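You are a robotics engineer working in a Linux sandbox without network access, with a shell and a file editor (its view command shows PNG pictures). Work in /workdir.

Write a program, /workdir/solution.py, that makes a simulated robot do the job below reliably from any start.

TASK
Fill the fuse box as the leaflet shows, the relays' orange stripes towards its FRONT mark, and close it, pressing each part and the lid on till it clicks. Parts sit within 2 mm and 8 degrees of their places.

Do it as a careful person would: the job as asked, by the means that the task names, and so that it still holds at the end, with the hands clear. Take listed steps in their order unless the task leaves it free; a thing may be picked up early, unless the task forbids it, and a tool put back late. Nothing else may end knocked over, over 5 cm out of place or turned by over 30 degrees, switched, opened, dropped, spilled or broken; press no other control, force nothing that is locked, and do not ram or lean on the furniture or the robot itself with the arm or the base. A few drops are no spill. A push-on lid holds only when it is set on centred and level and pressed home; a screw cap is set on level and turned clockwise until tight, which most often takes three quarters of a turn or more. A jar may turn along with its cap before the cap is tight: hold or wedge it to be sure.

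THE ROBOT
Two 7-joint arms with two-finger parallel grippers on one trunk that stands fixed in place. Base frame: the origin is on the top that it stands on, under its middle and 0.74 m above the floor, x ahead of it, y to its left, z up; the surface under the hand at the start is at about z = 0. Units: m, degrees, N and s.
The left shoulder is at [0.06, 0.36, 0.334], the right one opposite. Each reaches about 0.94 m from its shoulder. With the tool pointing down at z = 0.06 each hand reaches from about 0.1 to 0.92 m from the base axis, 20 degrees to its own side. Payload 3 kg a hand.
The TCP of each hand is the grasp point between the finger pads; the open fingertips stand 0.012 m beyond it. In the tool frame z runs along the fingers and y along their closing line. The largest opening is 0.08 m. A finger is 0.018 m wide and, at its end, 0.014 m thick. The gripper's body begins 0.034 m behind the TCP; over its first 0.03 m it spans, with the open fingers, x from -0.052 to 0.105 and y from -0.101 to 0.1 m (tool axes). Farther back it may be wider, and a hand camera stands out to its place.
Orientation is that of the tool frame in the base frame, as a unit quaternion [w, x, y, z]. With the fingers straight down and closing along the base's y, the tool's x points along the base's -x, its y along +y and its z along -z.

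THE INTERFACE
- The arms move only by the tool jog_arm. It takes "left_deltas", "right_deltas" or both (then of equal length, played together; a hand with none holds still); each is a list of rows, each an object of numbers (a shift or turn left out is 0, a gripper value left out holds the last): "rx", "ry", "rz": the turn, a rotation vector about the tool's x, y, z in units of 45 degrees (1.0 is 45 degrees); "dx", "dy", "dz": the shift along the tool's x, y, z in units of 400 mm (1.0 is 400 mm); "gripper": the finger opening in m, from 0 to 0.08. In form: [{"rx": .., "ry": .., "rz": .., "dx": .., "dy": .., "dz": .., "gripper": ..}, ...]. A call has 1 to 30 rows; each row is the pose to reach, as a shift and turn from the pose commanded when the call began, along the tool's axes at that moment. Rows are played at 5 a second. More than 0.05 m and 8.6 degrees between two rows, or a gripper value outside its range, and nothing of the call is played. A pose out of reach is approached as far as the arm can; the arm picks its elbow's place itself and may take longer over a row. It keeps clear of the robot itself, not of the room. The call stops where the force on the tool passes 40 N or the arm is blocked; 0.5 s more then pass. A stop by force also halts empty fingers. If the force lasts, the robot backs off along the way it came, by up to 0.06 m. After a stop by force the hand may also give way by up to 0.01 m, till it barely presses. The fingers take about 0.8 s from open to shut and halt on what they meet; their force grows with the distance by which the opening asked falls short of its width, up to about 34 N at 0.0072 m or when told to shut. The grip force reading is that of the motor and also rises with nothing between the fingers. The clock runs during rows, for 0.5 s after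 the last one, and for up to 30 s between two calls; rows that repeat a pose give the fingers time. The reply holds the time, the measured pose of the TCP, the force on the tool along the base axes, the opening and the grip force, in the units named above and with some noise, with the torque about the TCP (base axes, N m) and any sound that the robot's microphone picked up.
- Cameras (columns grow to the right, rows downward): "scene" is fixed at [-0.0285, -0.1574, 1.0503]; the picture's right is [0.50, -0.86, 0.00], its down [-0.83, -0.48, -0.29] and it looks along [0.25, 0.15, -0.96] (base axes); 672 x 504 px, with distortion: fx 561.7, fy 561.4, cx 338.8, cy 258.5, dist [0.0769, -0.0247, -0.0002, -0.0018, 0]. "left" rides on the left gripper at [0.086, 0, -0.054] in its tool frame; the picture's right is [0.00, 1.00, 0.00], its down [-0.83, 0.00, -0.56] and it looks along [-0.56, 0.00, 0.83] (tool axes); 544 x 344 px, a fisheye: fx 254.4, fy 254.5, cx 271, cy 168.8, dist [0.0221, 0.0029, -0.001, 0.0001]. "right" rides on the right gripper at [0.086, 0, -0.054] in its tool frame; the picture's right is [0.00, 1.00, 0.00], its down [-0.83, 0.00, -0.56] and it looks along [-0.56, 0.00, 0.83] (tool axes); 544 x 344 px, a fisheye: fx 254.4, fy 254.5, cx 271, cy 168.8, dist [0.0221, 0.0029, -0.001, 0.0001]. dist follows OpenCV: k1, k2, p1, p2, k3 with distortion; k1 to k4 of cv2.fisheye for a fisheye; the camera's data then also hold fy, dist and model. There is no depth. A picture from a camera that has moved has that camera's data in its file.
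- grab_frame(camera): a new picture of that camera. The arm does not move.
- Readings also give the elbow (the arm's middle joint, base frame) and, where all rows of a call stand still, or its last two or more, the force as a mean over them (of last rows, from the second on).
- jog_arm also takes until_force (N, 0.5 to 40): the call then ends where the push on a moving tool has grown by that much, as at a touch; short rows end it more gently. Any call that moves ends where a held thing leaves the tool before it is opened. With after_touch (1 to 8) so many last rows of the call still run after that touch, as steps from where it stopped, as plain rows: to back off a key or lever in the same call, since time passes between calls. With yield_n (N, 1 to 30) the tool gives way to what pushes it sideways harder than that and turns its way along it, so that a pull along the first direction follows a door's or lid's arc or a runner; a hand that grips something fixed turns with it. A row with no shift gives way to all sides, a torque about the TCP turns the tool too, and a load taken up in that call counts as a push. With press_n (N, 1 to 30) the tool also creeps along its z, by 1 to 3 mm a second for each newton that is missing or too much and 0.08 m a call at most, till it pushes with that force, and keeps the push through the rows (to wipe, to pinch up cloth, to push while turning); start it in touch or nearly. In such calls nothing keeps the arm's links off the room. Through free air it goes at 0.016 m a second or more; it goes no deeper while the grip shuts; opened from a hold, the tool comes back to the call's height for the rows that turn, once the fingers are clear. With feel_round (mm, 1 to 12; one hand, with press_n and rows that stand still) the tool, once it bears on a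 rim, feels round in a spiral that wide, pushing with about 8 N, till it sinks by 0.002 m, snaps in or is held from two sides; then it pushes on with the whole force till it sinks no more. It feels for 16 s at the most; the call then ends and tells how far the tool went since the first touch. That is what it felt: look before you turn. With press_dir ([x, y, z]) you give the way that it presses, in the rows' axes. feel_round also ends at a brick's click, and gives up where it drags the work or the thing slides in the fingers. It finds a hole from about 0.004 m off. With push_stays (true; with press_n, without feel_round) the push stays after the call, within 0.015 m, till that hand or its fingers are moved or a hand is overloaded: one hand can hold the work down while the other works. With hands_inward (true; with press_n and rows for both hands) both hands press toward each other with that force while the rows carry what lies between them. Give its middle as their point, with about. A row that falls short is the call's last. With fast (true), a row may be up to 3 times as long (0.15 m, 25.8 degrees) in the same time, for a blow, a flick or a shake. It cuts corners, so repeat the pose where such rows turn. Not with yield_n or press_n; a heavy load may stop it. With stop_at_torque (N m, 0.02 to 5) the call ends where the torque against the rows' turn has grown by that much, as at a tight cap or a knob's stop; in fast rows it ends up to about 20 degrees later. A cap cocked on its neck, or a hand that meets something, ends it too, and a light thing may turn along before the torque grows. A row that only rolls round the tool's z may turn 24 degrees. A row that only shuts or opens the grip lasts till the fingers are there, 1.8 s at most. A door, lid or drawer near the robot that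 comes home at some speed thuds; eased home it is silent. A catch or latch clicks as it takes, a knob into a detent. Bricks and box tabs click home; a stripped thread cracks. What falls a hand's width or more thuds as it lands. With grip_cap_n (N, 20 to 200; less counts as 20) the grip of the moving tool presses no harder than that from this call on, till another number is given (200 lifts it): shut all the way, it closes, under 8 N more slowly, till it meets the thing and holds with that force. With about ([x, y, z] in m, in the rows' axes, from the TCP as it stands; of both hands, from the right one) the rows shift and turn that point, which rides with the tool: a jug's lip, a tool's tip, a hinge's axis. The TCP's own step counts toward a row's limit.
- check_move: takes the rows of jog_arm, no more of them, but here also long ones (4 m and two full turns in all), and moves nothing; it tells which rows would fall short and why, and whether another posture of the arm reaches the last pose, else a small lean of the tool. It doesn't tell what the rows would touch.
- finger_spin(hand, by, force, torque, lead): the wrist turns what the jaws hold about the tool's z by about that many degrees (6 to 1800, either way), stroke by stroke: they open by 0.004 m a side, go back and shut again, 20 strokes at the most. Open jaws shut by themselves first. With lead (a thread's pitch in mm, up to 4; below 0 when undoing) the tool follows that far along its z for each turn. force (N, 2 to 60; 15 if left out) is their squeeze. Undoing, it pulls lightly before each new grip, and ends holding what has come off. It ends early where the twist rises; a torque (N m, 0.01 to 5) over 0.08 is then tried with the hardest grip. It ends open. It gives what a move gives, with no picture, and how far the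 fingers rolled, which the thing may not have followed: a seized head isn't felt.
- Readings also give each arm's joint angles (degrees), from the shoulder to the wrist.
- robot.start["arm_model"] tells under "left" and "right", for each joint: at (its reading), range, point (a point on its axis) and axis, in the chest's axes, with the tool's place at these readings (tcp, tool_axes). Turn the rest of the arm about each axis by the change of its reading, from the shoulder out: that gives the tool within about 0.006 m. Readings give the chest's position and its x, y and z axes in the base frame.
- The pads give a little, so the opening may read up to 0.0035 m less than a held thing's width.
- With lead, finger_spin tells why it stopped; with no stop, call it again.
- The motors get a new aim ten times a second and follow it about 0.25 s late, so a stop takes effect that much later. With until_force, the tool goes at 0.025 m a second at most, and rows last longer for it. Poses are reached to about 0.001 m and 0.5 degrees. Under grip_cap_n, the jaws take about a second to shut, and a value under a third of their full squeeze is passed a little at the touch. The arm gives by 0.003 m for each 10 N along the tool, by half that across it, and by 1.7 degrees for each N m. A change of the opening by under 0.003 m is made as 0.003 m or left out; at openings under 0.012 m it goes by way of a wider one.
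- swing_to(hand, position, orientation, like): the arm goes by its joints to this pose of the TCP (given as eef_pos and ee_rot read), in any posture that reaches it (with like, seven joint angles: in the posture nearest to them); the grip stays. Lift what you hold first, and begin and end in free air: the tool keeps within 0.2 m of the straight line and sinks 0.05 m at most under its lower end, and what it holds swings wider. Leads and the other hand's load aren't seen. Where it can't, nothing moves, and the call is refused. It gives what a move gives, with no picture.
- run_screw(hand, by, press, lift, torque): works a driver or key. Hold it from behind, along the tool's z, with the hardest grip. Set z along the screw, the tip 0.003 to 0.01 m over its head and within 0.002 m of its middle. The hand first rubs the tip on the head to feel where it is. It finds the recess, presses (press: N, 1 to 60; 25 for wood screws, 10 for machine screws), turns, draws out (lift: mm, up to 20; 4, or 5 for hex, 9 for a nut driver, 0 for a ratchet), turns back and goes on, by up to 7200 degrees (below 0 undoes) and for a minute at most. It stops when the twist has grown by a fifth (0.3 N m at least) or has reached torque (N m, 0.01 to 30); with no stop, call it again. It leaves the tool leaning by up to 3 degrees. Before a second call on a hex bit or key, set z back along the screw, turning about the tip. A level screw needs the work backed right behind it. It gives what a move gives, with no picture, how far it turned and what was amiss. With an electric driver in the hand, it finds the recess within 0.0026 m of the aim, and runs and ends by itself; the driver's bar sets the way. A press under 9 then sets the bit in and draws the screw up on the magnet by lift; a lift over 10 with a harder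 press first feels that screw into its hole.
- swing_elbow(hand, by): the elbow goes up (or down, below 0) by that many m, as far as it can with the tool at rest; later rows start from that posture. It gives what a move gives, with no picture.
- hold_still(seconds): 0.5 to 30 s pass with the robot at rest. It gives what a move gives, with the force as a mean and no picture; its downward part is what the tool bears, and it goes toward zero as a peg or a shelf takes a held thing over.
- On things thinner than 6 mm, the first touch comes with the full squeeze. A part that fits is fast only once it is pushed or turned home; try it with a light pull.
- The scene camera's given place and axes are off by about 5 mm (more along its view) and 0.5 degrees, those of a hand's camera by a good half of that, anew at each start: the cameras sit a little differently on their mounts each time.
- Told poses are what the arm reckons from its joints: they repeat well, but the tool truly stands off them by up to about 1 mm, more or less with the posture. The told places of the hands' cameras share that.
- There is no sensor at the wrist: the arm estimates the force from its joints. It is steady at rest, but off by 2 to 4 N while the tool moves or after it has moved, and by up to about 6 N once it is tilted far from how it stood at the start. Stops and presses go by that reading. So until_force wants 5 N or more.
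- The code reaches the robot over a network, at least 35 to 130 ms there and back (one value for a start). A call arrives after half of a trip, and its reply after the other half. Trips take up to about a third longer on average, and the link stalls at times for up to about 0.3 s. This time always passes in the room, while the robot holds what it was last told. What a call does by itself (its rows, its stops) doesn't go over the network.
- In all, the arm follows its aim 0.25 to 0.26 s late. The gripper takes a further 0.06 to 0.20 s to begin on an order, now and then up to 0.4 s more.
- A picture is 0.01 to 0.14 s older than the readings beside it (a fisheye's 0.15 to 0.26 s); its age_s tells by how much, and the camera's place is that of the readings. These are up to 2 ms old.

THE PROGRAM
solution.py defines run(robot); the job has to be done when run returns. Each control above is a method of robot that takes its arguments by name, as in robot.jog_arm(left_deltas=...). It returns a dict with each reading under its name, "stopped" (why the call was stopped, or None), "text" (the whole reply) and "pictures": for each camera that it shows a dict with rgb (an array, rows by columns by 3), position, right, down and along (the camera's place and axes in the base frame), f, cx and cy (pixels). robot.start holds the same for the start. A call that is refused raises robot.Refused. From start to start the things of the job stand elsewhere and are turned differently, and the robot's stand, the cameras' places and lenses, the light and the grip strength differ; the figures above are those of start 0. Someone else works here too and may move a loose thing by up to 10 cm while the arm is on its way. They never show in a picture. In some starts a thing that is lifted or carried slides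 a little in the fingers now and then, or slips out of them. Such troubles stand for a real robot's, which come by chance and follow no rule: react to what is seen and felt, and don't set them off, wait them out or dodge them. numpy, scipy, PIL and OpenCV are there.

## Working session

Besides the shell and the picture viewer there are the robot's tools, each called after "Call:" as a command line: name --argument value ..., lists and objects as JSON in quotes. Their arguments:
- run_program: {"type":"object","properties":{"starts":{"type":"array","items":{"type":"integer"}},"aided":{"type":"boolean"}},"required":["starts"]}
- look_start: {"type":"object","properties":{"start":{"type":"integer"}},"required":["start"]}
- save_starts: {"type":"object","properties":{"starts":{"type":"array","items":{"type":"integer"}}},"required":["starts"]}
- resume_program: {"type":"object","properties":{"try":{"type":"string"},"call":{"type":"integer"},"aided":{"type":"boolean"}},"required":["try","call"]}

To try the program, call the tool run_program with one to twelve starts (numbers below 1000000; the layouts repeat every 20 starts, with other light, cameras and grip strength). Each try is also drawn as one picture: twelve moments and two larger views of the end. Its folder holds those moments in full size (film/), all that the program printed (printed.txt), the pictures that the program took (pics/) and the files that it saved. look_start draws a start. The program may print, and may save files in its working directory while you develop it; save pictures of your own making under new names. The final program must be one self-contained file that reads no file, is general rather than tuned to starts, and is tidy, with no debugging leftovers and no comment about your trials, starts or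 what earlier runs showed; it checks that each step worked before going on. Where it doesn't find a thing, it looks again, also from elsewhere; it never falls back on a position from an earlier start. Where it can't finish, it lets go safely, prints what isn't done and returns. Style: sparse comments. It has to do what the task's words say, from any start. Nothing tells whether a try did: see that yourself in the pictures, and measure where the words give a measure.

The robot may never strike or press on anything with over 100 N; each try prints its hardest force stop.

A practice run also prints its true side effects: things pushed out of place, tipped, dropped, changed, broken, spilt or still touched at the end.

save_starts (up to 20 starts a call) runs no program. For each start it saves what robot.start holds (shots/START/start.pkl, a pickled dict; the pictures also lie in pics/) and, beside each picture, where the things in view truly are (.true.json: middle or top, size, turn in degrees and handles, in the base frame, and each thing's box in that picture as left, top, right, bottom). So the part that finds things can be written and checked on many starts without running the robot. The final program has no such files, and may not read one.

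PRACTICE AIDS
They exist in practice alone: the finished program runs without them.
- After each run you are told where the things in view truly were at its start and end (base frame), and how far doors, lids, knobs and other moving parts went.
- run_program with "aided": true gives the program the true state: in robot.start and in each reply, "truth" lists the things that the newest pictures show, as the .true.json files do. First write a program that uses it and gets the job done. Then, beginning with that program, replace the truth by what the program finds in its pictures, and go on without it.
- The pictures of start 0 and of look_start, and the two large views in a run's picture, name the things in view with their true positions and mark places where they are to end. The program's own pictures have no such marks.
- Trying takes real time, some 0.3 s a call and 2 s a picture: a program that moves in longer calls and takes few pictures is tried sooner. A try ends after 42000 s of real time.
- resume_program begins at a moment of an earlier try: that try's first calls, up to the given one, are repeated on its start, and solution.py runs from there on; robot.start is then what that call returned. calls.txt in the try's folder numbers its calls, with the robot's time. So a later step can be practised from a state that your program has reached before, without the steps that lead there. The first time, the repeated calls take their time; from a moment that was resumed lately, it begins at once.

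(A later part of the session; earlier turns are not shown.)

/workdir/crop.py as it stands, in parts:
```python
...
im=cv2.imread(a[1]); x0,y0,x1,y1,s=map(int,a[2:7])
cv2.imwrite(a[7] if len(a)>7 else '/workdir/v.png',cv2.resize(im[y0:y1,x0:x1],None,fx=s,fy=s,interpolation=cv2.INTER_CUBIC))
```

```bash
cd /workdir; ls -R runs/004_start0 | head -80; cut -c1-1500 runs/004_start0/printed.txt | head -70; cat runs/004_start0/calls.txt | cut -c1-200 | head
```

```text
runs/004_start0:
calls.txt
film
film.png
log.pkl
pics
printed.txt
solution.py

runs/004_start0/film:
00_0s.png
01_7s.png
02_7s.png
03_12s.png
04_18s.png
05_18s.png
06_23s.png
07_23s.png
08_30s.png
09_30s.png
10_30s.png
11_30s.png

runs/004_start0/pics:
000_left.json
000_left.png
000_right.json
000_right.png
000_scene.json
000_scene.png
003_right.json
003_right.png
006_right.json
006_right.png
008_right.json
008_right.png
010_right.json
010_right.png
012_right.json
012_right.png
015_right.json
015_right.png
017_right.json
017_right.png
019_right.json
019_right.png
022_right.json
022_right.png
024_right.json
024_right.png
026_right.json
026_right.png
029_right.json
029_right.png
032_left.json
032_left.png
034_left.json
034_left.png
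037_left.json
037_left.png
038_scene.json
038_scene.png
['stopped', 'text', 'time_s', 'left_eef_pos', 'left_ee_rot', 'left_wrist_force', 'left_wrist_torque', 'left_gripper_width', 'left_finger_force', 'left_joint angles', 'left_elbow', 'right_eef_pos', 'right_ee_rot', 'right_wrist_force', 'right_wrist_torque', 'right_gripper_width', 'right_finger_force', 'right_joint angles', 'right_elbow', 'chest position', 'chest axes', 'truth', 'pictures', 'arm_model']
left go [0.4  0.25 0.33] -> [0.3997 0.2497 0.3299] F [0.5, -1.3, 0.9] w 0.08 0.0 t 1.7 None None J [16.7, -34.3, 1.2, 151.9, 0.8, 62.2, 17.3]
time_s: 1.7
left_eef_pos: [0.3997, 0.2497, 0.3299]
left_ee_rot: [0.002, 0.0, 1.0, -0.001]
left_wrist_force: [0.5, -1.3, 0.9]
left_wrist_torque: [0.18, 0.04, -0.04]
left_gripper_width: 0.08
left_finger_force: 0.0
left_joint angles: [16.7, -34.3, 1.2, 151.9, 0.8, 62.2, 17.3]
left_elbow: [-0.046, 0.39, 0.6419]
right_eef_pos: [0.5402, -0.3953, 0.3662]
right_ee_rot: [0.0, -0.001, 1.0, 0.0]
right_wrist_force: [0.4, 0.3, 0.3]
right_wrist_torque: [-0.11, -0.1, -0.12]
right_gripper_width: 0.08
right_finger_force: 0.0
right_joint angles: [-3.7, -12.7, -0.5, 127.7, -0.1, 65.1, -4.2]
right_elbow: [0.071, -0.361, 0.6599]
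left joints allow a turn about the tool's z of: [280.0, -140.0]
chest position: [-0.0001, -0.0, 0.3339]
chest axes: [[1.0, 0.0001, 0.0], [-0.0001, 1.0, 0.0], [0.0, 0.0, 1.0]] ['stopped', 'text', 'time_s', 'left_eef_pos', 'left_ee_rot', 'left_wrist_force', 'left_wrist_torque', 'left_gripper_width', 'left_finger_force', 'left_joint angles', 'left_elbow', 'right_eef_pos', 'right_ee_rot', 'right_wrist_force', 'right_wrist_torque', 'right_gripper_width', 'right_finger_force', 'right_joint angles', 'right_elbow', "left joints allow a turn about the tool's z of", 'chest position', 'chest axes', 'truth', 'pictures']
right go [ 0.36 -0.1   0.33] -> [ 0.3602 -0.0995  0.3301] F [-0.9, -0.8, 0.1] w 0.08 0.1 t 4.3 None None J [14.2, -28.9, 24.9, 145.3, 13.3, 62.0, 29.9]
taken ['stopped', 'text', 'taken', 'truth', 'pictures'] [{'name': 'black cube relay', 'centre': [0.297, 0.225, 0.031], 'size': [0.028, 0.028, 0.036], 'yaw': -90.0, 'tilt': 0, 'foot_top_z': [0.014, 0.049]}, {'name': 'grey cube relay', 'centre': [0.367, 0.225, 0.031], 'size': [0.028, 0.028, 0.036], 'yaw': -90.0, 'tilt': 0, 'foot_top_z': [0.014, 0.049]}, {'name': 'black cube relay', 'centre': [0.227, 0.225, 0.031], 'size': [0.028, 0.028, 0.036], 'yaw': -90.0, 'tilt': 0, 'foot_top_z': [0.014, 0.049]}, {'name': 'blue micro relay', 'centre': [0.367, 0.158, 0.031], 'size': [0.015, 0.022, 0.036], 'yaw': -90.0, 'tilt': 0, 'foot_top_z': [0.014, 0.049]}, {'name': 'white micro relay', 'centre': [0.227, 0.158, 0.031], 'size': [0.015, 0.022, 0.036], 'yaw': -90.0, 'tilt': 0, 'foot_top_z': [0.014, 0.049]}, {'name': 'blue micro relay', 'centre': [0.297, 0.158, 0.031], 'size': [0.015, 0.022, 0.036], 'yaw': -90.0, 'tilt': 0, 'foot_top_z': [0.014, 0.049]}, {'name': 'green cartridge fuse', 'centre': [0.414, -0.212, 0.018], 'size': [0.014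, 0.012, 0.022], 'yaw': -162.0, 'tilt': 90, 'foot_top_z': [0.012, 0.024]}, {'name': 'pink cartridge fuse', 'centre': [0.382, -0.17, 0.023], 'size': [0.014, 0.012, 0.022], 'yaw': -90.0, 'tilt': 0, 'foot_top_z': [0.012, 0.034]}, {'name': 'yellow cartridge fuse', 'centre': [0.432, -0.238, 0.023], 'size': [0.014, 0.012, 0.022], 'yaw': -90.0, 'tilt': 0, 'foot_top_z': [0.012, 0.034]}, {'name': 'blue cartridge fuse', 'centre': [0.382, -0.26, 0.023], 'size': [0.014, 0.012
right go [ 0.44 -0.13  0.12] -> [ 0.4398 -0.1306  0.1203] F [0.6, -0.7, 1.0] w 0.08 0.0 t 6.5 None None J [-14.0, 8.5, 38.3, 150.5, -72.5, 13.6, 93.2]
right go [ 0.44 -0.02  0.12] -> [ 0.4396 -0.0198  0.1193] F [-1.4, -1.1, -0.9] w 0.08 0.0 t 7.8 None None J [-2.5, 18.9, 42.0, 138.1, -67.6, 26.3, 97.9]
right go [ 0.48 -0.02  0.19] -> [ 0.4809 -0.02    0.1907] F [-1.4, -1.1, -0.4] w 0.08 0.1 t 9.1 None None J [-10.4, 11.0, 49.2, 135.9, -46.5, 28.3, 77.1]
right go [ 0.48 -0.13  0.19] -> [ 0.4798 -0.1306  0.1896] F [-0.4, 0.5, 0.1] w 0.08 0.1 t 10.5 None None J [-19.1, -3.0, 46.6, 151.0, -29.1, 14.9, 54.8]
right go [0.3 0.  0.2] -> [2.992e-01 2.000e-04 1.997e-01] F [-1.7, -1.2, 0.6] w 0.08 0.1 t 12.4 None None J [8.0, -10.9, 49.7, 148.8, 13.0, 39.0, 47.2]
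right go [0.27 0.   0.1 ] -> [0.271  0.0003 0.1004] F [-1.1, 0.0, 1.7] w 0.08 0.1 t 13.7 None None J [8.2, 10.4, 47.4, 152.3, -20.3, 21.8, 73.8]
right go [0.3 0.  0.1] -> [ 3.006e-01 -3.000e-04  1.000e-01] F [-2.9, -0.4, 0.7] w 0.08 0.0 t 15.1 None None J [-9.0, 28.0, 55.8, 137.0, -1.2, 47.5, 48.9]
right go [ 0.3  -0.21  0.12] -> [ 0.2996 -0.2086  0.1199] F [0.6, 0.2, 2.3] w 0.08 0.0 t 17.8 None None J [-11.9, -25.4, 60.4, 173.6, 49.8, 28.9, -0.2]
right go [ 0.3  -0.21  0.06] -> [ 0.3003 -0.2102  0.0606] F [-2.0, 1.1, 0.3] w 0.08 0.0 t 19.7 None None J [-47.5, -33.9, 104.2, 166.8, 83.9, 32.8, -23.5]
right go [ 0.4  -0.21  0.06] -> [ 0.4005 -0.2109  0.0603] F [-2.4, -0.4, 1.7] w 0.0304 0.1 t 21.0 None None J [-71.0, -41.5, 110.2, 152.7, 77.1, 39.9, -28.1]
right go [ 0.4  -0.21  0.06] -> [ 0.4    -0.2101  0.0595] F [-1.0, -1.2, 0.5] w 0.0 24.1 t 23.2 None None J [-71.0, -41.4, 110.4, 152.7, 77.5, 39.6, -28.7]
right go [ 0.35 -0.3   0.2 ] -> [ 0.3483 -0.2999  0.2003] F [-1.8, -1.9, 0.5] w 0.08 0.0 t 24.9 None None J [-37.1, -55.1, 59.5, 169.0, 54.4, 60.7, -26.8]
left go [0.3  0.19 0.12] -> [0.2997 0.1907 0.1198] F [0.9, -1.0, 1.9] w 0.08 0.1 t 27.1 None None J [4.3, -17.7, 41.1, 173.8, 31.4, 22.8, 14.6]
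left go [0.3  0.19 0.08] -> [0.3005 0.1897 0.0811] F [-0.8, -0.4, 2.1] w 0.08 0.0 t 28.0 None None J [-6.2, -4.2, 47.4, 173.6, 18.0, 9.8, 23.2]
left go [0.38 0.   0.12] -> [ 3.802e-01 -2.000e-04  1.198e-01] F [-1.0, 1.0, 0.6] w 0.08 0.1 t 29.9 None None J [1.8, 16.1, 44.1, 140.1, -22.7, 30.3, 64.6]
1 1.7 s jog_arm
2 4.3 s jog_arm
3 4.3 s grab_frame
4 6.5 s jog_arm
5 6.6 s grab_frame
6 7.8 s jog_arm
7 7.9 s grab_frame
8 9.1 s jog_arm
9 9.2 s grab_frame
10 10.5 s jog_arm
```

View /workdir/runs/004_start0/film.png

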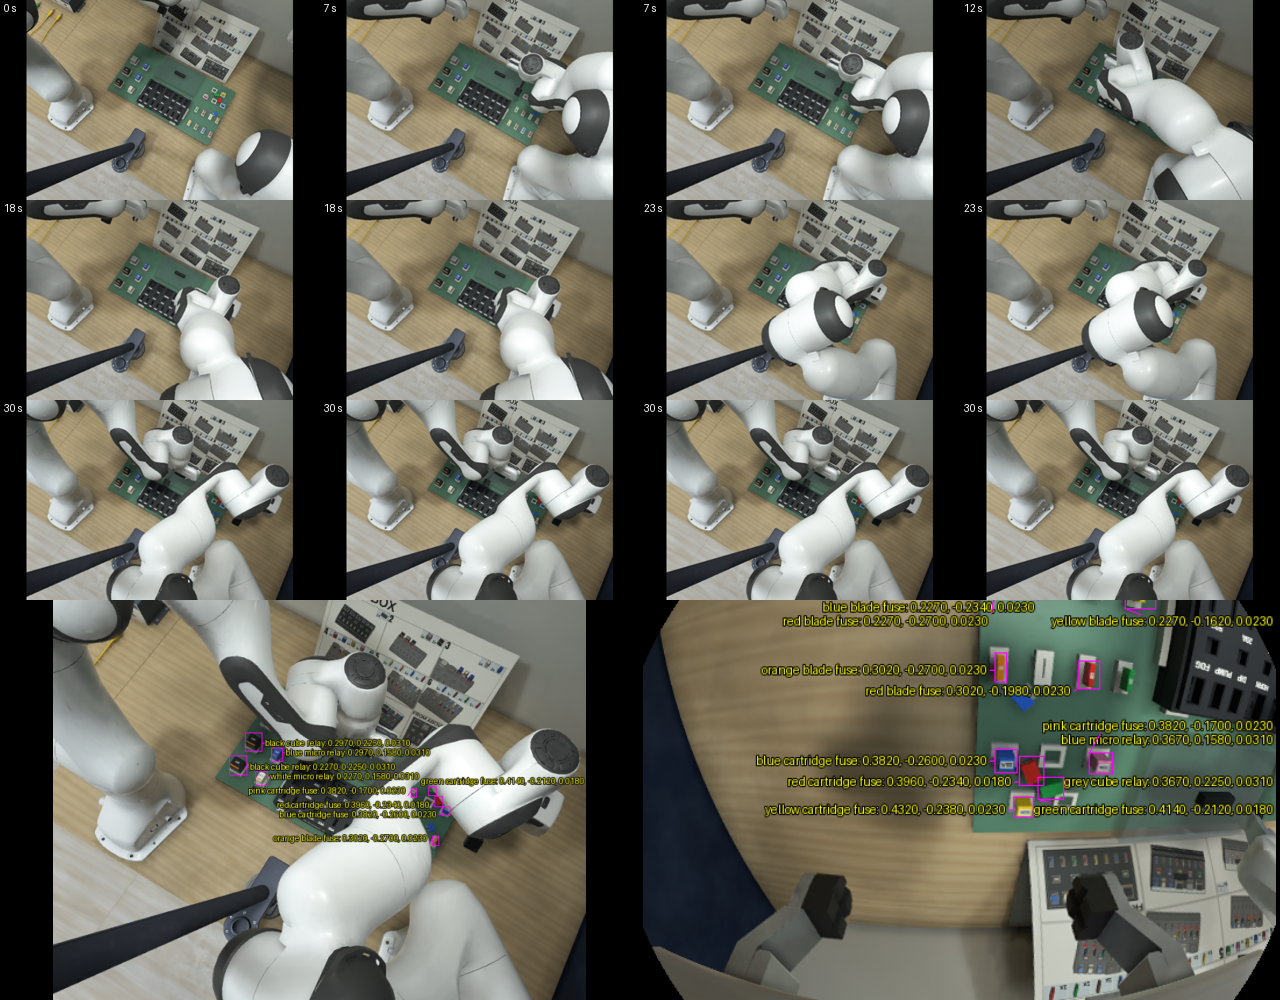

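```bash
cd /workdir; cat > sheet.py <<'E'
import sys,cv2,numpy as np
a=sys.argv[1:]
cols=int(a[0]); sc=float(a[1]); rot=int(a[2]); fs=a[3:]
ims=[]
for f in fs:
    im=cv2.imread(f)
    if rot: im=im[::-1,::-1].copy()
    im=cv2.resize(im,None,fx=sc,fy=sc,interpolation=cv2.INTER_CUBIC)
    cv2.putText(im,f.split('/')[-1],(4,16),0,0.5,(0,255,255),1)
    ims.append(im)
h=max(i.shape[0] for i in ims); w=max(i.shape[1] for i in ims)
ims=[cv2.copyMakeBorder(i,0,h-i.shape[0],0,w-i.shape[1],0) for i in ims]
while len(ims)%cols: ims.append(ims[0]*0)
cv2.imwrite('/workdir/v.png',np.vstack([np.hstack(ims[i:i+cols]) for i in range(0,len(ims),cols)]))
E
cd runs/004_start0/pics; python3 /workdir/sheet.py 2 1.8 1 006_right.png 008_right.png 010_right.png 012_right.png; cp /workdir/v.png /workdir/v1.png;  python3 /workdir/sheet.py 2 1.8 1 015_right.png 017_right.png 019_right.png 022_right.png 024_right.png 026_right.png;  cp /workdir/v.png /workdir/v2.png; python3 /workdir/sheet.py 2 1.8 1 029_right.png 032_left.png 034_left.png 037_left.png
```

```text
(no output)
```

View /workdir/v1.png

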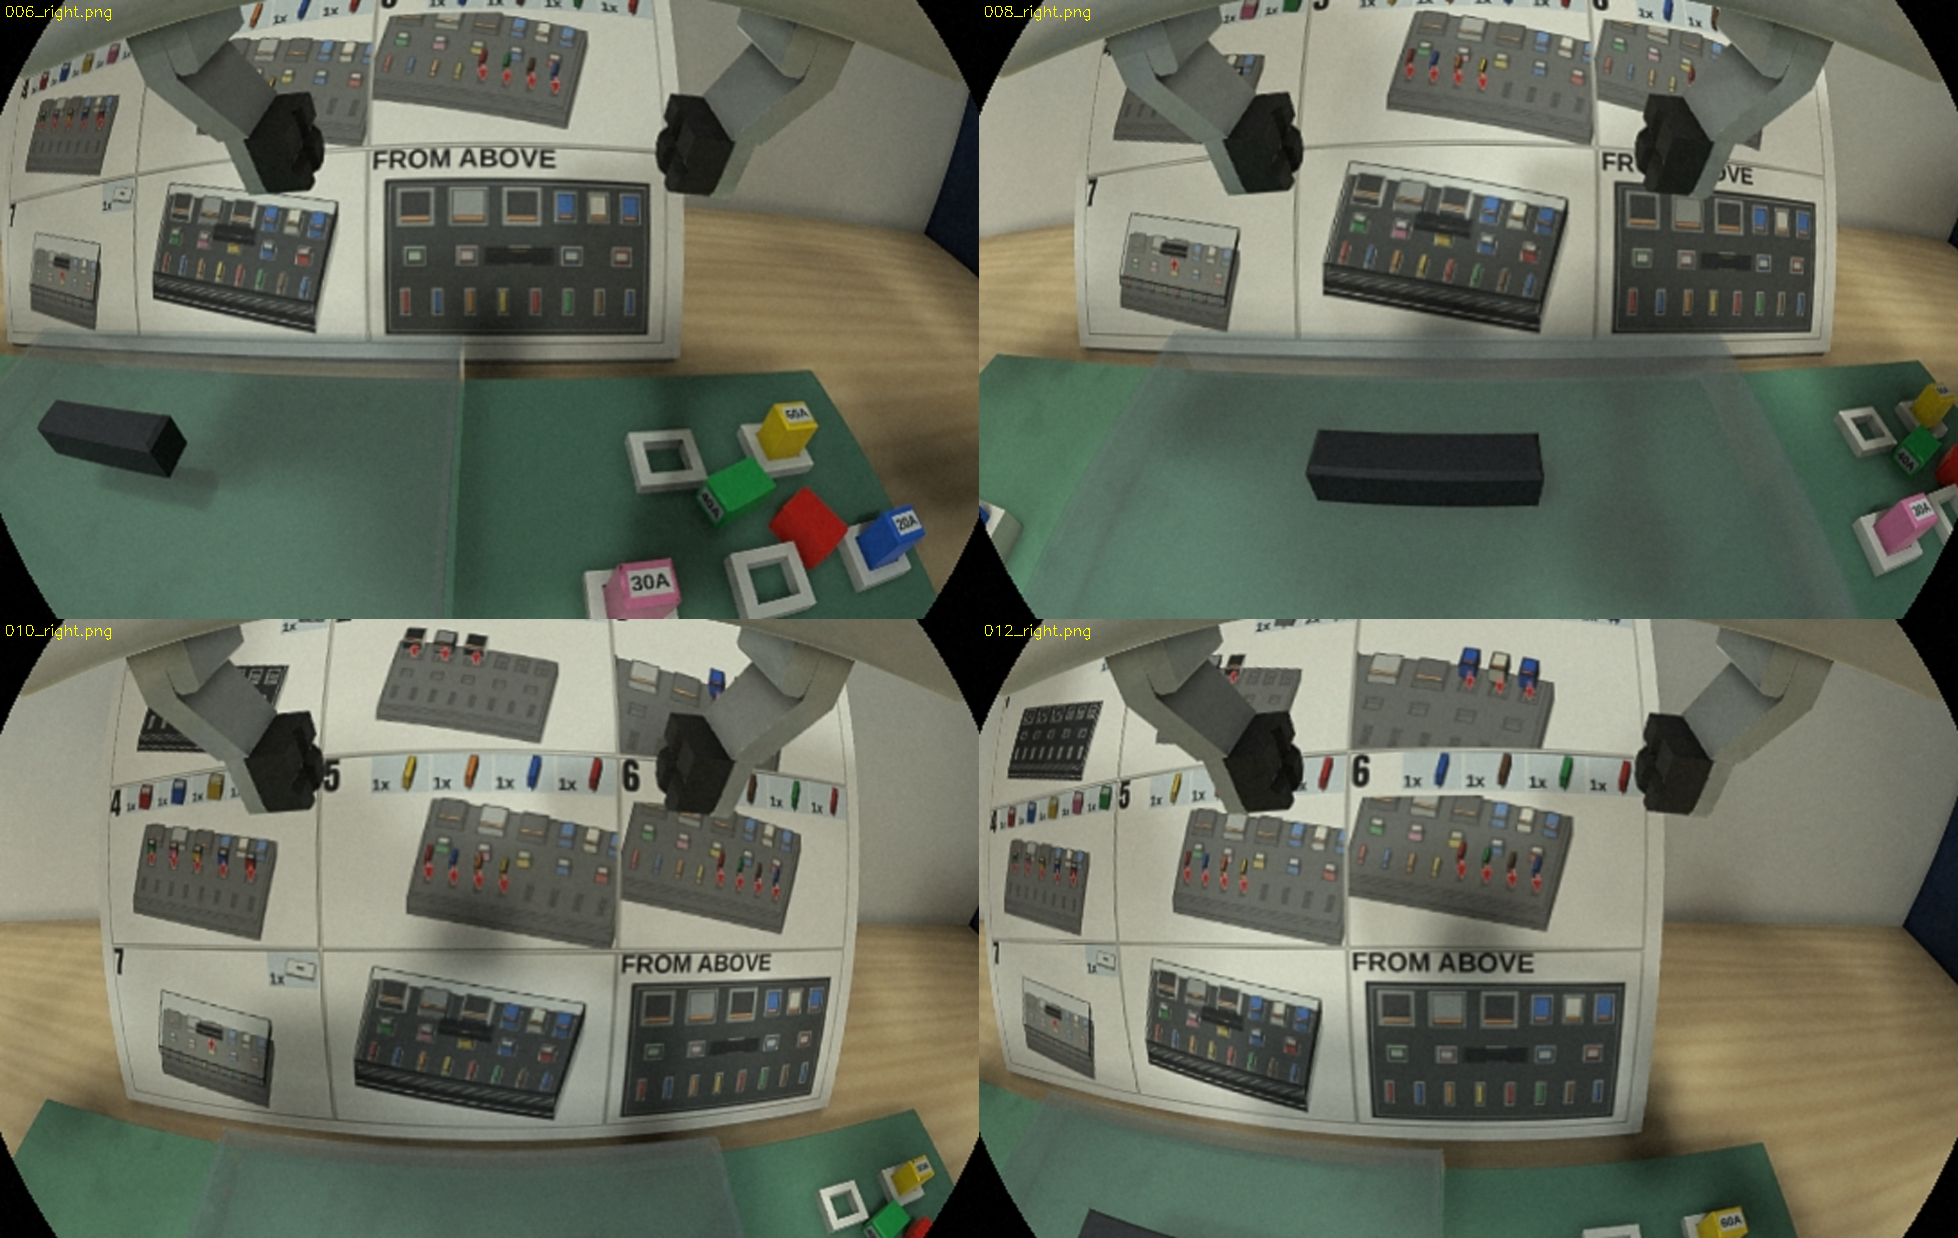

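View /workdir/v2.png

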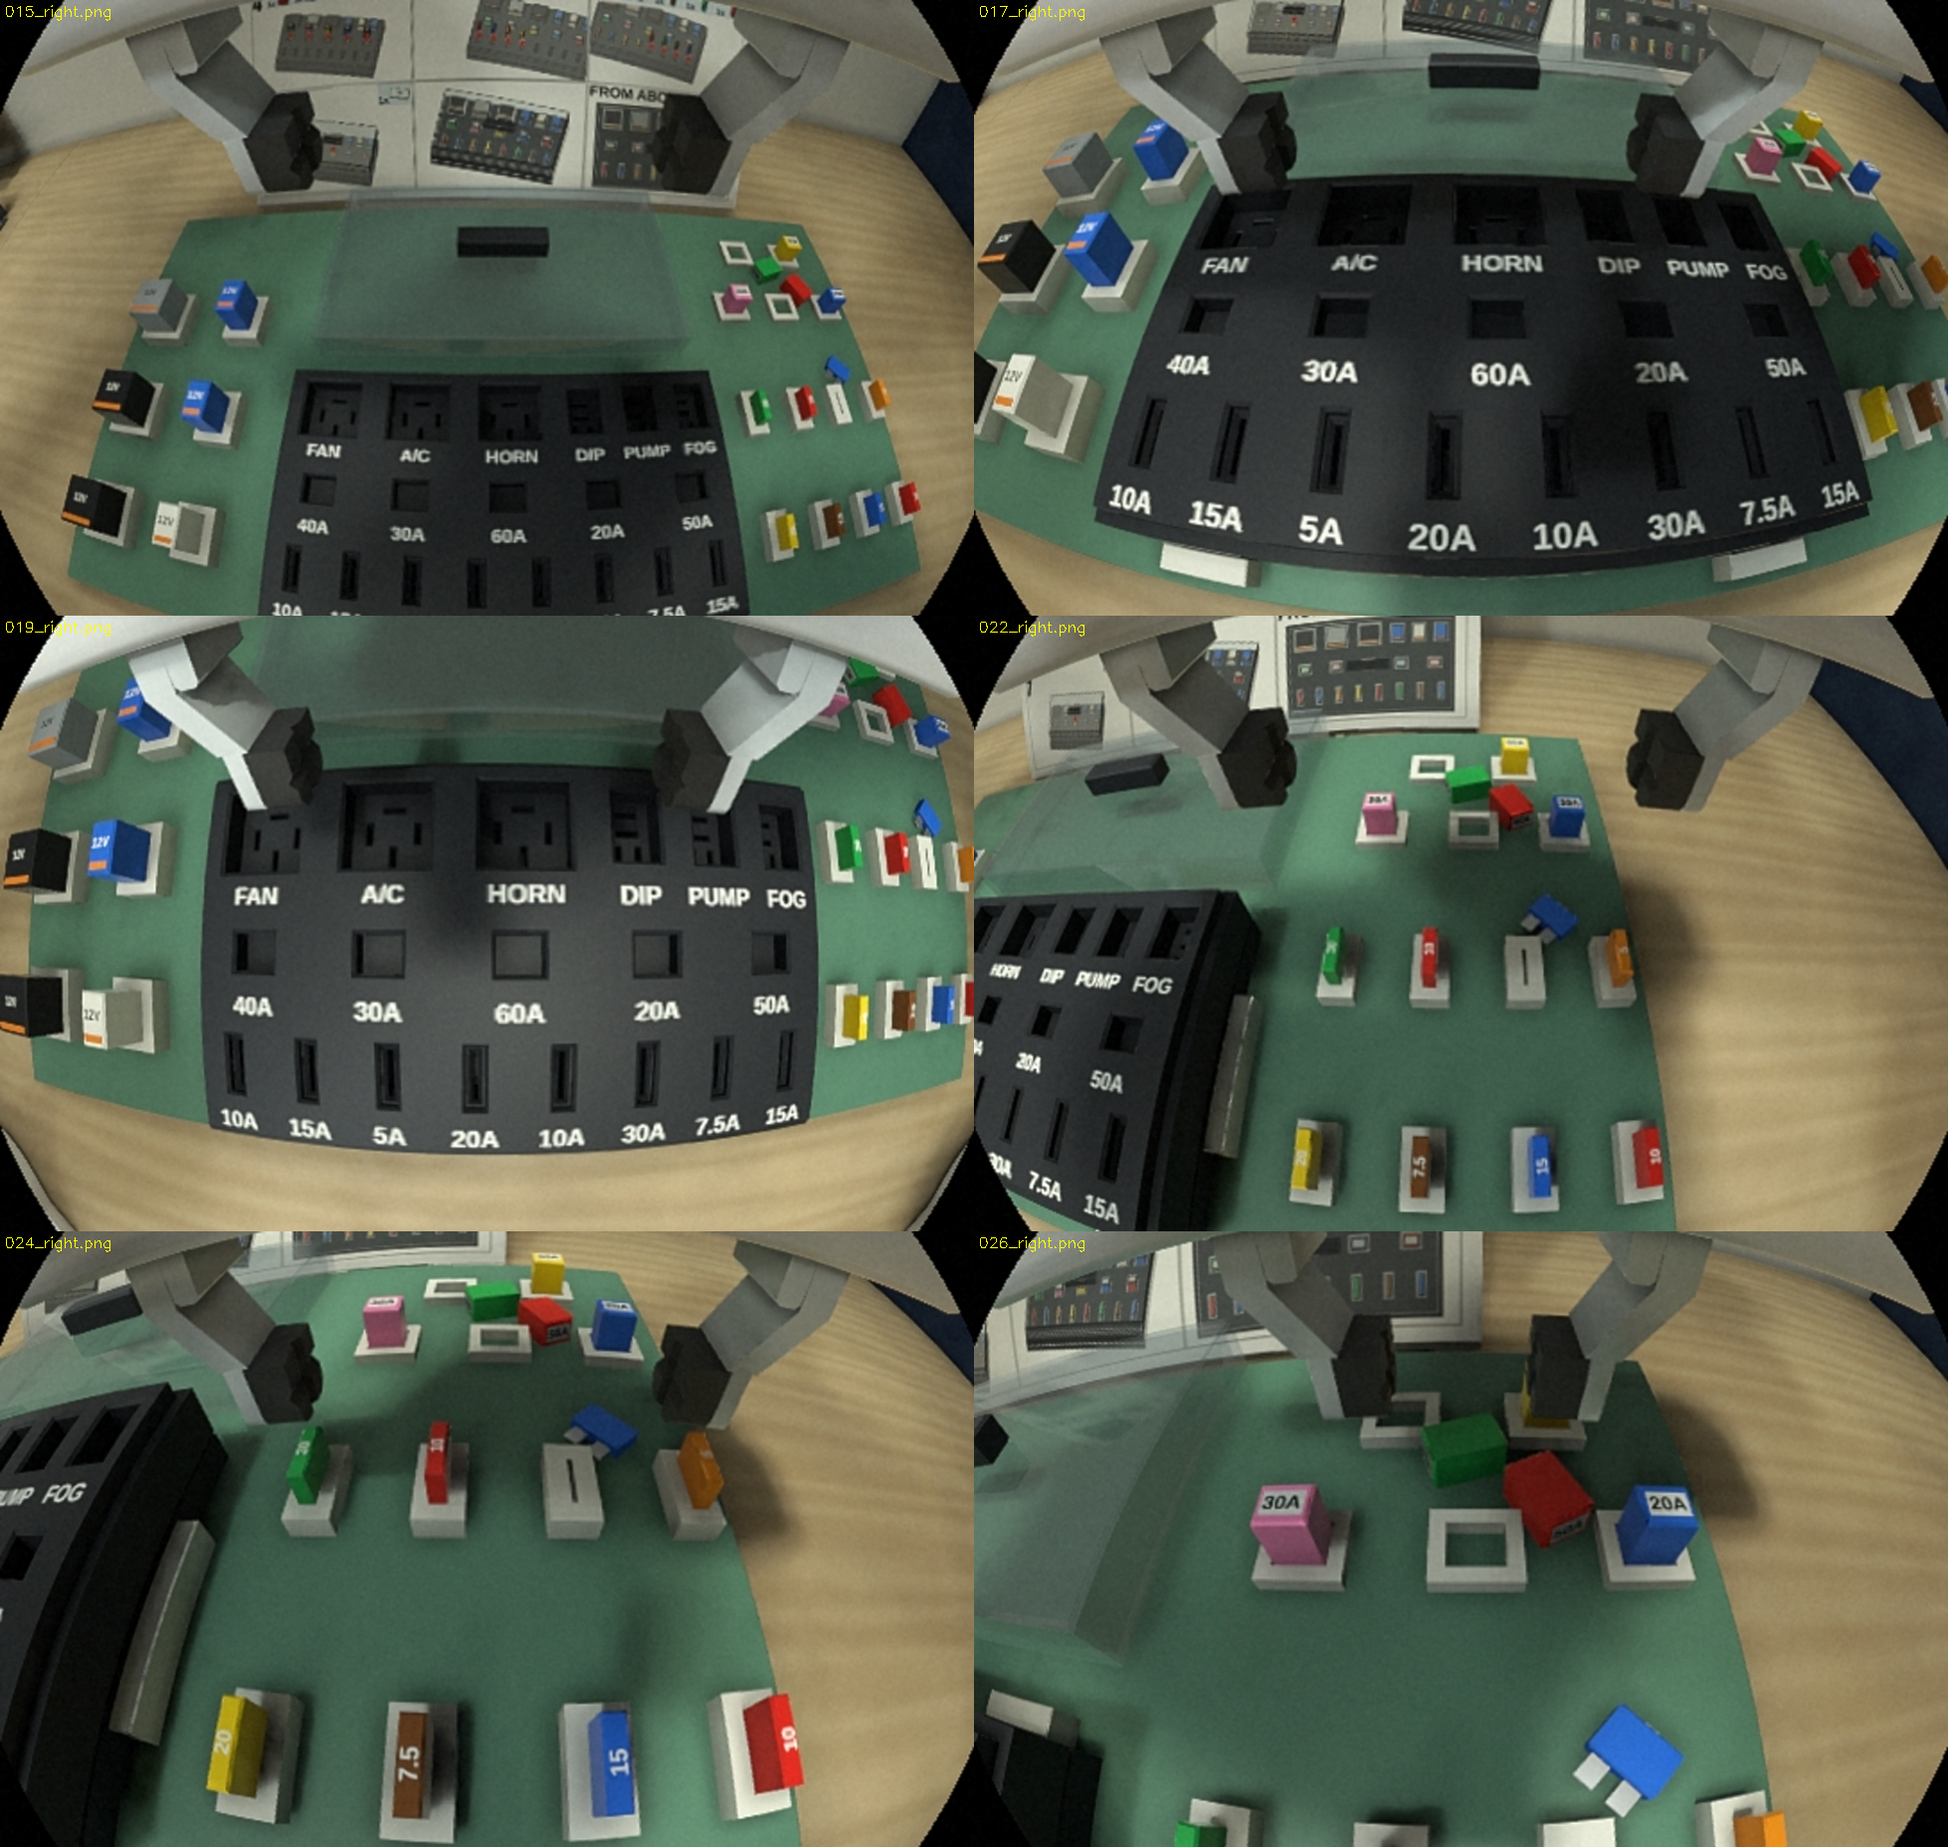

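View /workdir/v.png

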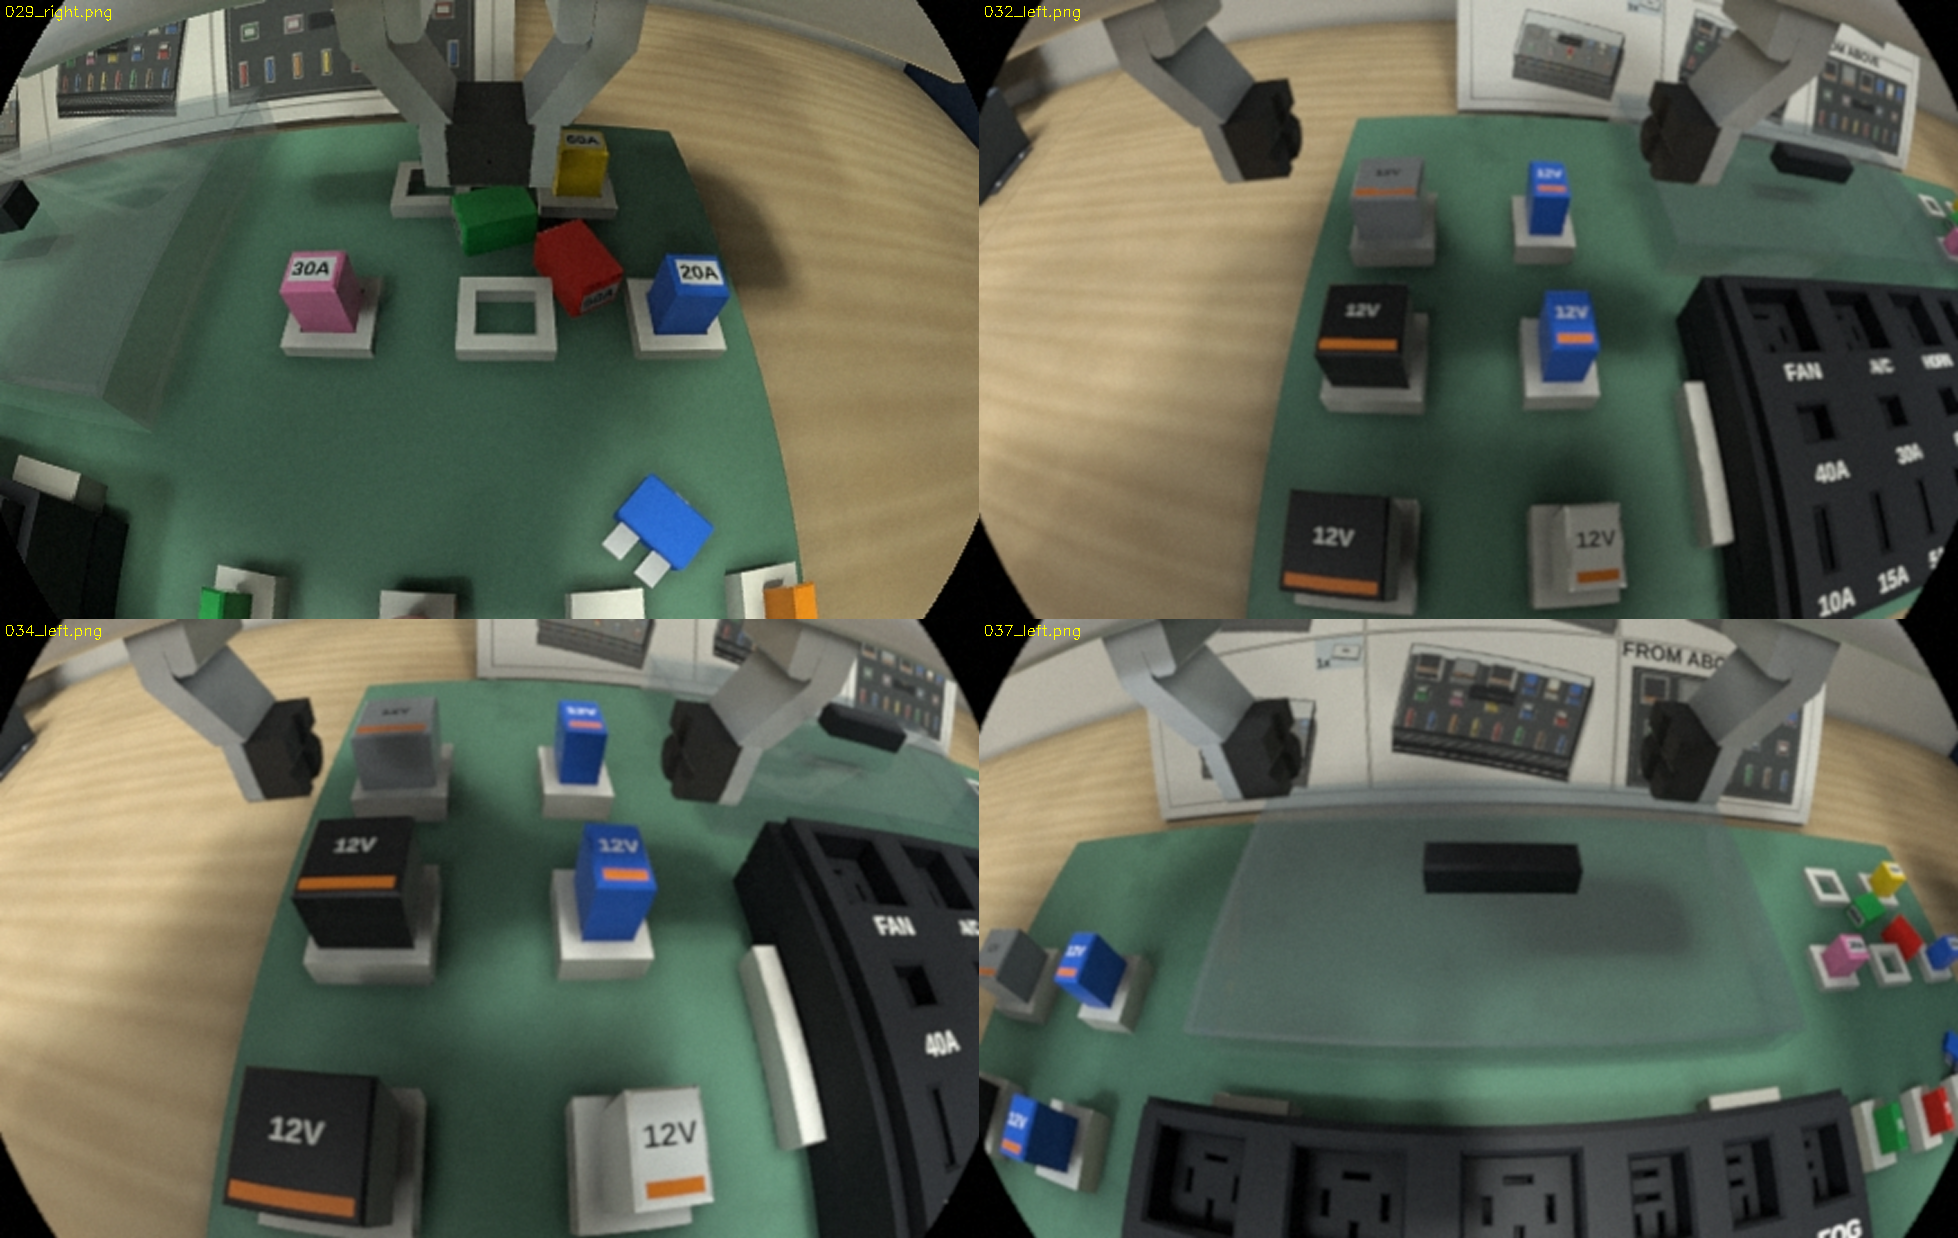

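Call:
save_starts --starts '[20,21,23,39,1009]'

```text
shots/20: start.pkl, pics/000_scene.true.json, pics/000_right.true.json, pics/000_left.true.json
shots/21: start.pkl, pics/000_scene.true.json, pics/000_right.true.json, pics/000_left.true.json
shots/23: start.pkl, pics/000_scene.true.json, pics/000_right.true.json, pics/000_left.true.json
shots/39: start.pkl, pics/000_scene.true.json, pics/000_right.true.json, pics/000_left.true.json
shots/1009: start.pkl, pics/000_scene.true.json, pics/000_right.true.json, pics/000_left.true.json
```

```bash
cd /workdir; python3 - <<'E'
import json,pickle
for i in [0,20,1,21,3,23,19,39,9,1009]:
    s=pickle.load(open(f'shots/{i}/start.pkl','rb'))
    print(i,s['left_eef_pos'],s['pictures']['scene']['position'],[(x['name'][:10],x['centre'],x['yaw']) for x in json.load(open(f'shots/{i}/pics/000_scene.true.json'))['things'] if x['tilt'] or 'grey' in x['name']])
E
cat > dev/base.py <<'E'
import numpy as np, pickle, time
from scipy.spatial.transform import Rotation as Rot
DOWN=np.diag([-1.,1.,-1.])
def rz(d): return Rot.from_euler('z',d,degrees=True).as_matrix()
def ry(d): return Rot.from_euler('y',d,degrees=True).as_matrix()
def rx(d): return Rot.from_euler('x',d,degrees=True).as_matrix()
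def qm(q): return Rot.from_quat([q[1],q[2],q[3],q[0]]).as_matrix()
class Bot:
    def __init__(s,robot):
        s.r=robot; s.last=robot.start; s.log=[]
        s.cmd={h:s.pose(h) for h in('left','right')}
    def pose(s,h): return np.array(s.last[h+'_eef_pos']),qm(s.last[h+'_ee_rot'])
    def rows(s,h,p,R=None,g=None,step=0.04,hold=0):
        p0,R0=s.cmd[h]
        if R is None: R=R0
        d=R0.T@(np.array(p)-p0); w=Rot.from_matrix(R0.T@R).as_rotvec(degrees=True)
        n=max(1,int(np.ceil(max(np.linalg.norm(d)/step,np.linalg.norm(w)/8))))
        rows=[]
        for i in list(range(1,n+1))+[n]*hold:
            a=d*i/n/0.4; b=w*i/n/45
            r=dict(dx=a[0],dy=a[1],dz=a[2],rx=b[0],ry=b[1],rz=b[2])
            r={k:float(v) for k,v in r.items()}
            if g is not None: r['gripper']=float(g)
            rows.append(r)
        return rows
    def rep(s,h,tag):
        P,Q=s.pose(h); p,R=s.cmd[h]
        print(h,tag,np.round(p,4),'err',np.round((P-p)*1e3,1),np.round(Rot.from_matrix(Q@R.T).as_rotvec(degrees=True),2),'F',s.last[h+'_wrist_force'],'w',s.last[h+'_gripper_width'],s.last[h+'_finger_force'],'t',s.last['time_s'],s.last['stopped'],s.last.get('sound',''),'J',np.round(s.last[h+'_joint angles']).astype(int))
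    def go(s,h,p,R=None,g=None,step=0.04,hold=0,show=False,**kw):
        s.last=s.r.jog_arm(**{h+'_deltas':s.rows(h,p,R,g,step,hold)},**kw)
        s.cmd[h]=(np.array(p,float),s.cmd[h][1] if R is None else R)
        s.rep(h,'go')
        if s.last['stopped']: s.cmd[h]=s.pose(h)
        if show: print(s.last['text'])
        return s.last
    def still(s,h,t=0.5):
        s.last=s.r.hold_still(seconds=t); s.rep(h,'still')
    def look(s,c,tag=''):
        r=s.r.grab_frame(camera=c)
        s.log.append(dict(tag=tag,cam=c,pic=r['pictures'][c],state={k:v for k,v in s.last.items() if k!='pictures'},truth=r.get('truth')))
        return r
    def save(s): pickle.dump(s.log,open('log.pkl','wb'))
E
cat dev/base.py > solution.py; cat >> solution.py <<'E'
def run(robot):
    b=Bot(robot)
    b.go('left',[0.40,0.35,0.33],DOWN)
    b.still('left');b.still('left')
    def view(h,p,R,tag,**k):
        b.go(h,p,R,hold=2,**k); b.look(h,tag)
    h='right'
    b.go(h,[0.36,-0.10,0.25],DOWN); b.still(h); b.still(h)
    for yaw in (0,45,90,135,0,-45,-90):
        view(h,[0.28,0.0,0.13],rz(yaw)@DOWN,'box')
    b.still(h)
    for y in (-0.06,0.0,0.06):
        for x in (0.26,0.32):
            view(h,[x,y,0.085],ry(25)@DOWN,'box')
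    view(h,[0.28,0.0,0.1],rx(25)@DOWN,'box')
    view(h,[0.28,0.0,0.1],rx(-25)@DOWN,'box')
    view(h,[0.33,0.0,0.22],ry(15)@DOWN,'box')
    view(h,[0.33,-0.2,0.12],ry(15)@DOWN,'fuses')
    view(h,[0.42,-0.2,0.12],ry(15)@DOWN,'fuses')
    view(h,[0.40,-0.2,0.07],rz(90)@DOWN,'fuses')
    view(h,[0.30,-0.2,0.07],rz(90)@DOWN,'fuses')
    view(h,[0.40,-0.05,0.12],rz(90)@DOWN,'lid')
    b.go(h,[0.45,-0.35,0.3],DOWN)
    h='left'
    view(h,[0.33,0.19,0.12],ry(15)@DOWN,'relays')
    view(h,[0.42,0.19,0.12],ry(15)@DOWN,'relays')
    view(h,[0.33,0.19,0.09],rz(-90)@DOWN,'relays')
    view(h,[0.42,0.05,0.12],rz(-90)@DOWN,'lid')
    for yaw in (-90,-45,0,45,90):
        view(h,[0.28,0.0,0.13],rz(yaw)@DOWN,'box')
    b.save()
E
```

```text
0 [0.5301, 0.1092, 0.3235] [-0.0285 -0.1574  1.0503] [('grey cube ', [0.367, 0.225, 0.031], -90.0), ('green cart', [0.414, -0.212, 0.018], -162.0), ('red cartri', [0.396, -0.234, 0.018], -63.0)]
20 [0.6012, 0.183, 0.3089] [ 0.0596 -0.0463  0.9987] [('grey cube ', [0.367, 0.225, 0.031], -90.0), ('green cart', [0.414, -0.212, 0.018], -162.0), ('red cartri', [0.396, -0.234, 0.018], -63.0)]
1 [0.6335, 0.2027, 0.3018] [ 0.0792 -0.011   1.0555] [('grey cube ', [0.367, 0.225, 0.031], -90.0), ('blue micro', [0.388, 0.186, 0.02], -52.0), ('yellow bla', [0.254, -0.162, 0.015], -148.0)]
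21 [0.5335, 0.1378, 0.3365] [0.0527 0.5942 0.7368] [('grey cube ', [0.367, 0.225, 0.031], -90.0), ('blue micro', [0.388, 0.186, 0.02], -52.0), ('yellow bla', [0.255, -0.162, 0.015], -148.0)]
3 [0.5501, 0.1144, 0.2741] [-0.1139 -0.1479  1.3069] [('grey cube ', [0.367, 0.225, 0.031], -90.0), ('blue micro', [0.382, 0.188, 0.02], 119.0), ('blue micro', [0.277, 0.186, 0.02], -153.0), ('yellow bla', [0.224, -0.145, 0.015], 153.0)]
23 [0.5749, 0.2055, 0.2671] [0.0937 0.7744 0.361 ] [('grey cube ', [0.367, 0.225, 0.031], -90.0), ('blue micro', [0.382, 0.188, 0.02], 119.0), ('blue micro', [0.277, 0.186, 0.02], -153.0)]
19 [0.4851, -0.0068, 0.3369] [-0.3049  0.4266  0.3968] [('grey cube ', [0.367, 0.125, 0.031], -90.0), ('blue blade', [0.25, -0.344, 0.015], 150.0), ('red blade ', [0.23, -0.418, 0.003], 115.0)]
39 [0.4854, -0.0044, 0.3251] [ 0.0792 -0.2471  1.044 ] [('grey cube ', [0.367, 0.125, 0.031], -90.0), ('blue blade', [0.25, -0.344, 0.015], 150.0), ('red blade ', [0.23, -0.418, 0.003], 115.0)]
9 [0.6047, 0.132, 0.2906] [0.1246 0.7125 0.4854] [('grey cube ', [0.367, 0.225, 0.031], -90.0), ('orange bla', [0.332, -0.294, 0.009], -93.0)]
1009 [0.5535, 0.1767, 0.2878] [0.0471 0.0186 1.0051] [('grey cube ', [0.367, 0.225, 0.031], -90.0), ('orange bla', [0.332, -0.294, 0.009], -93.0)]
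```

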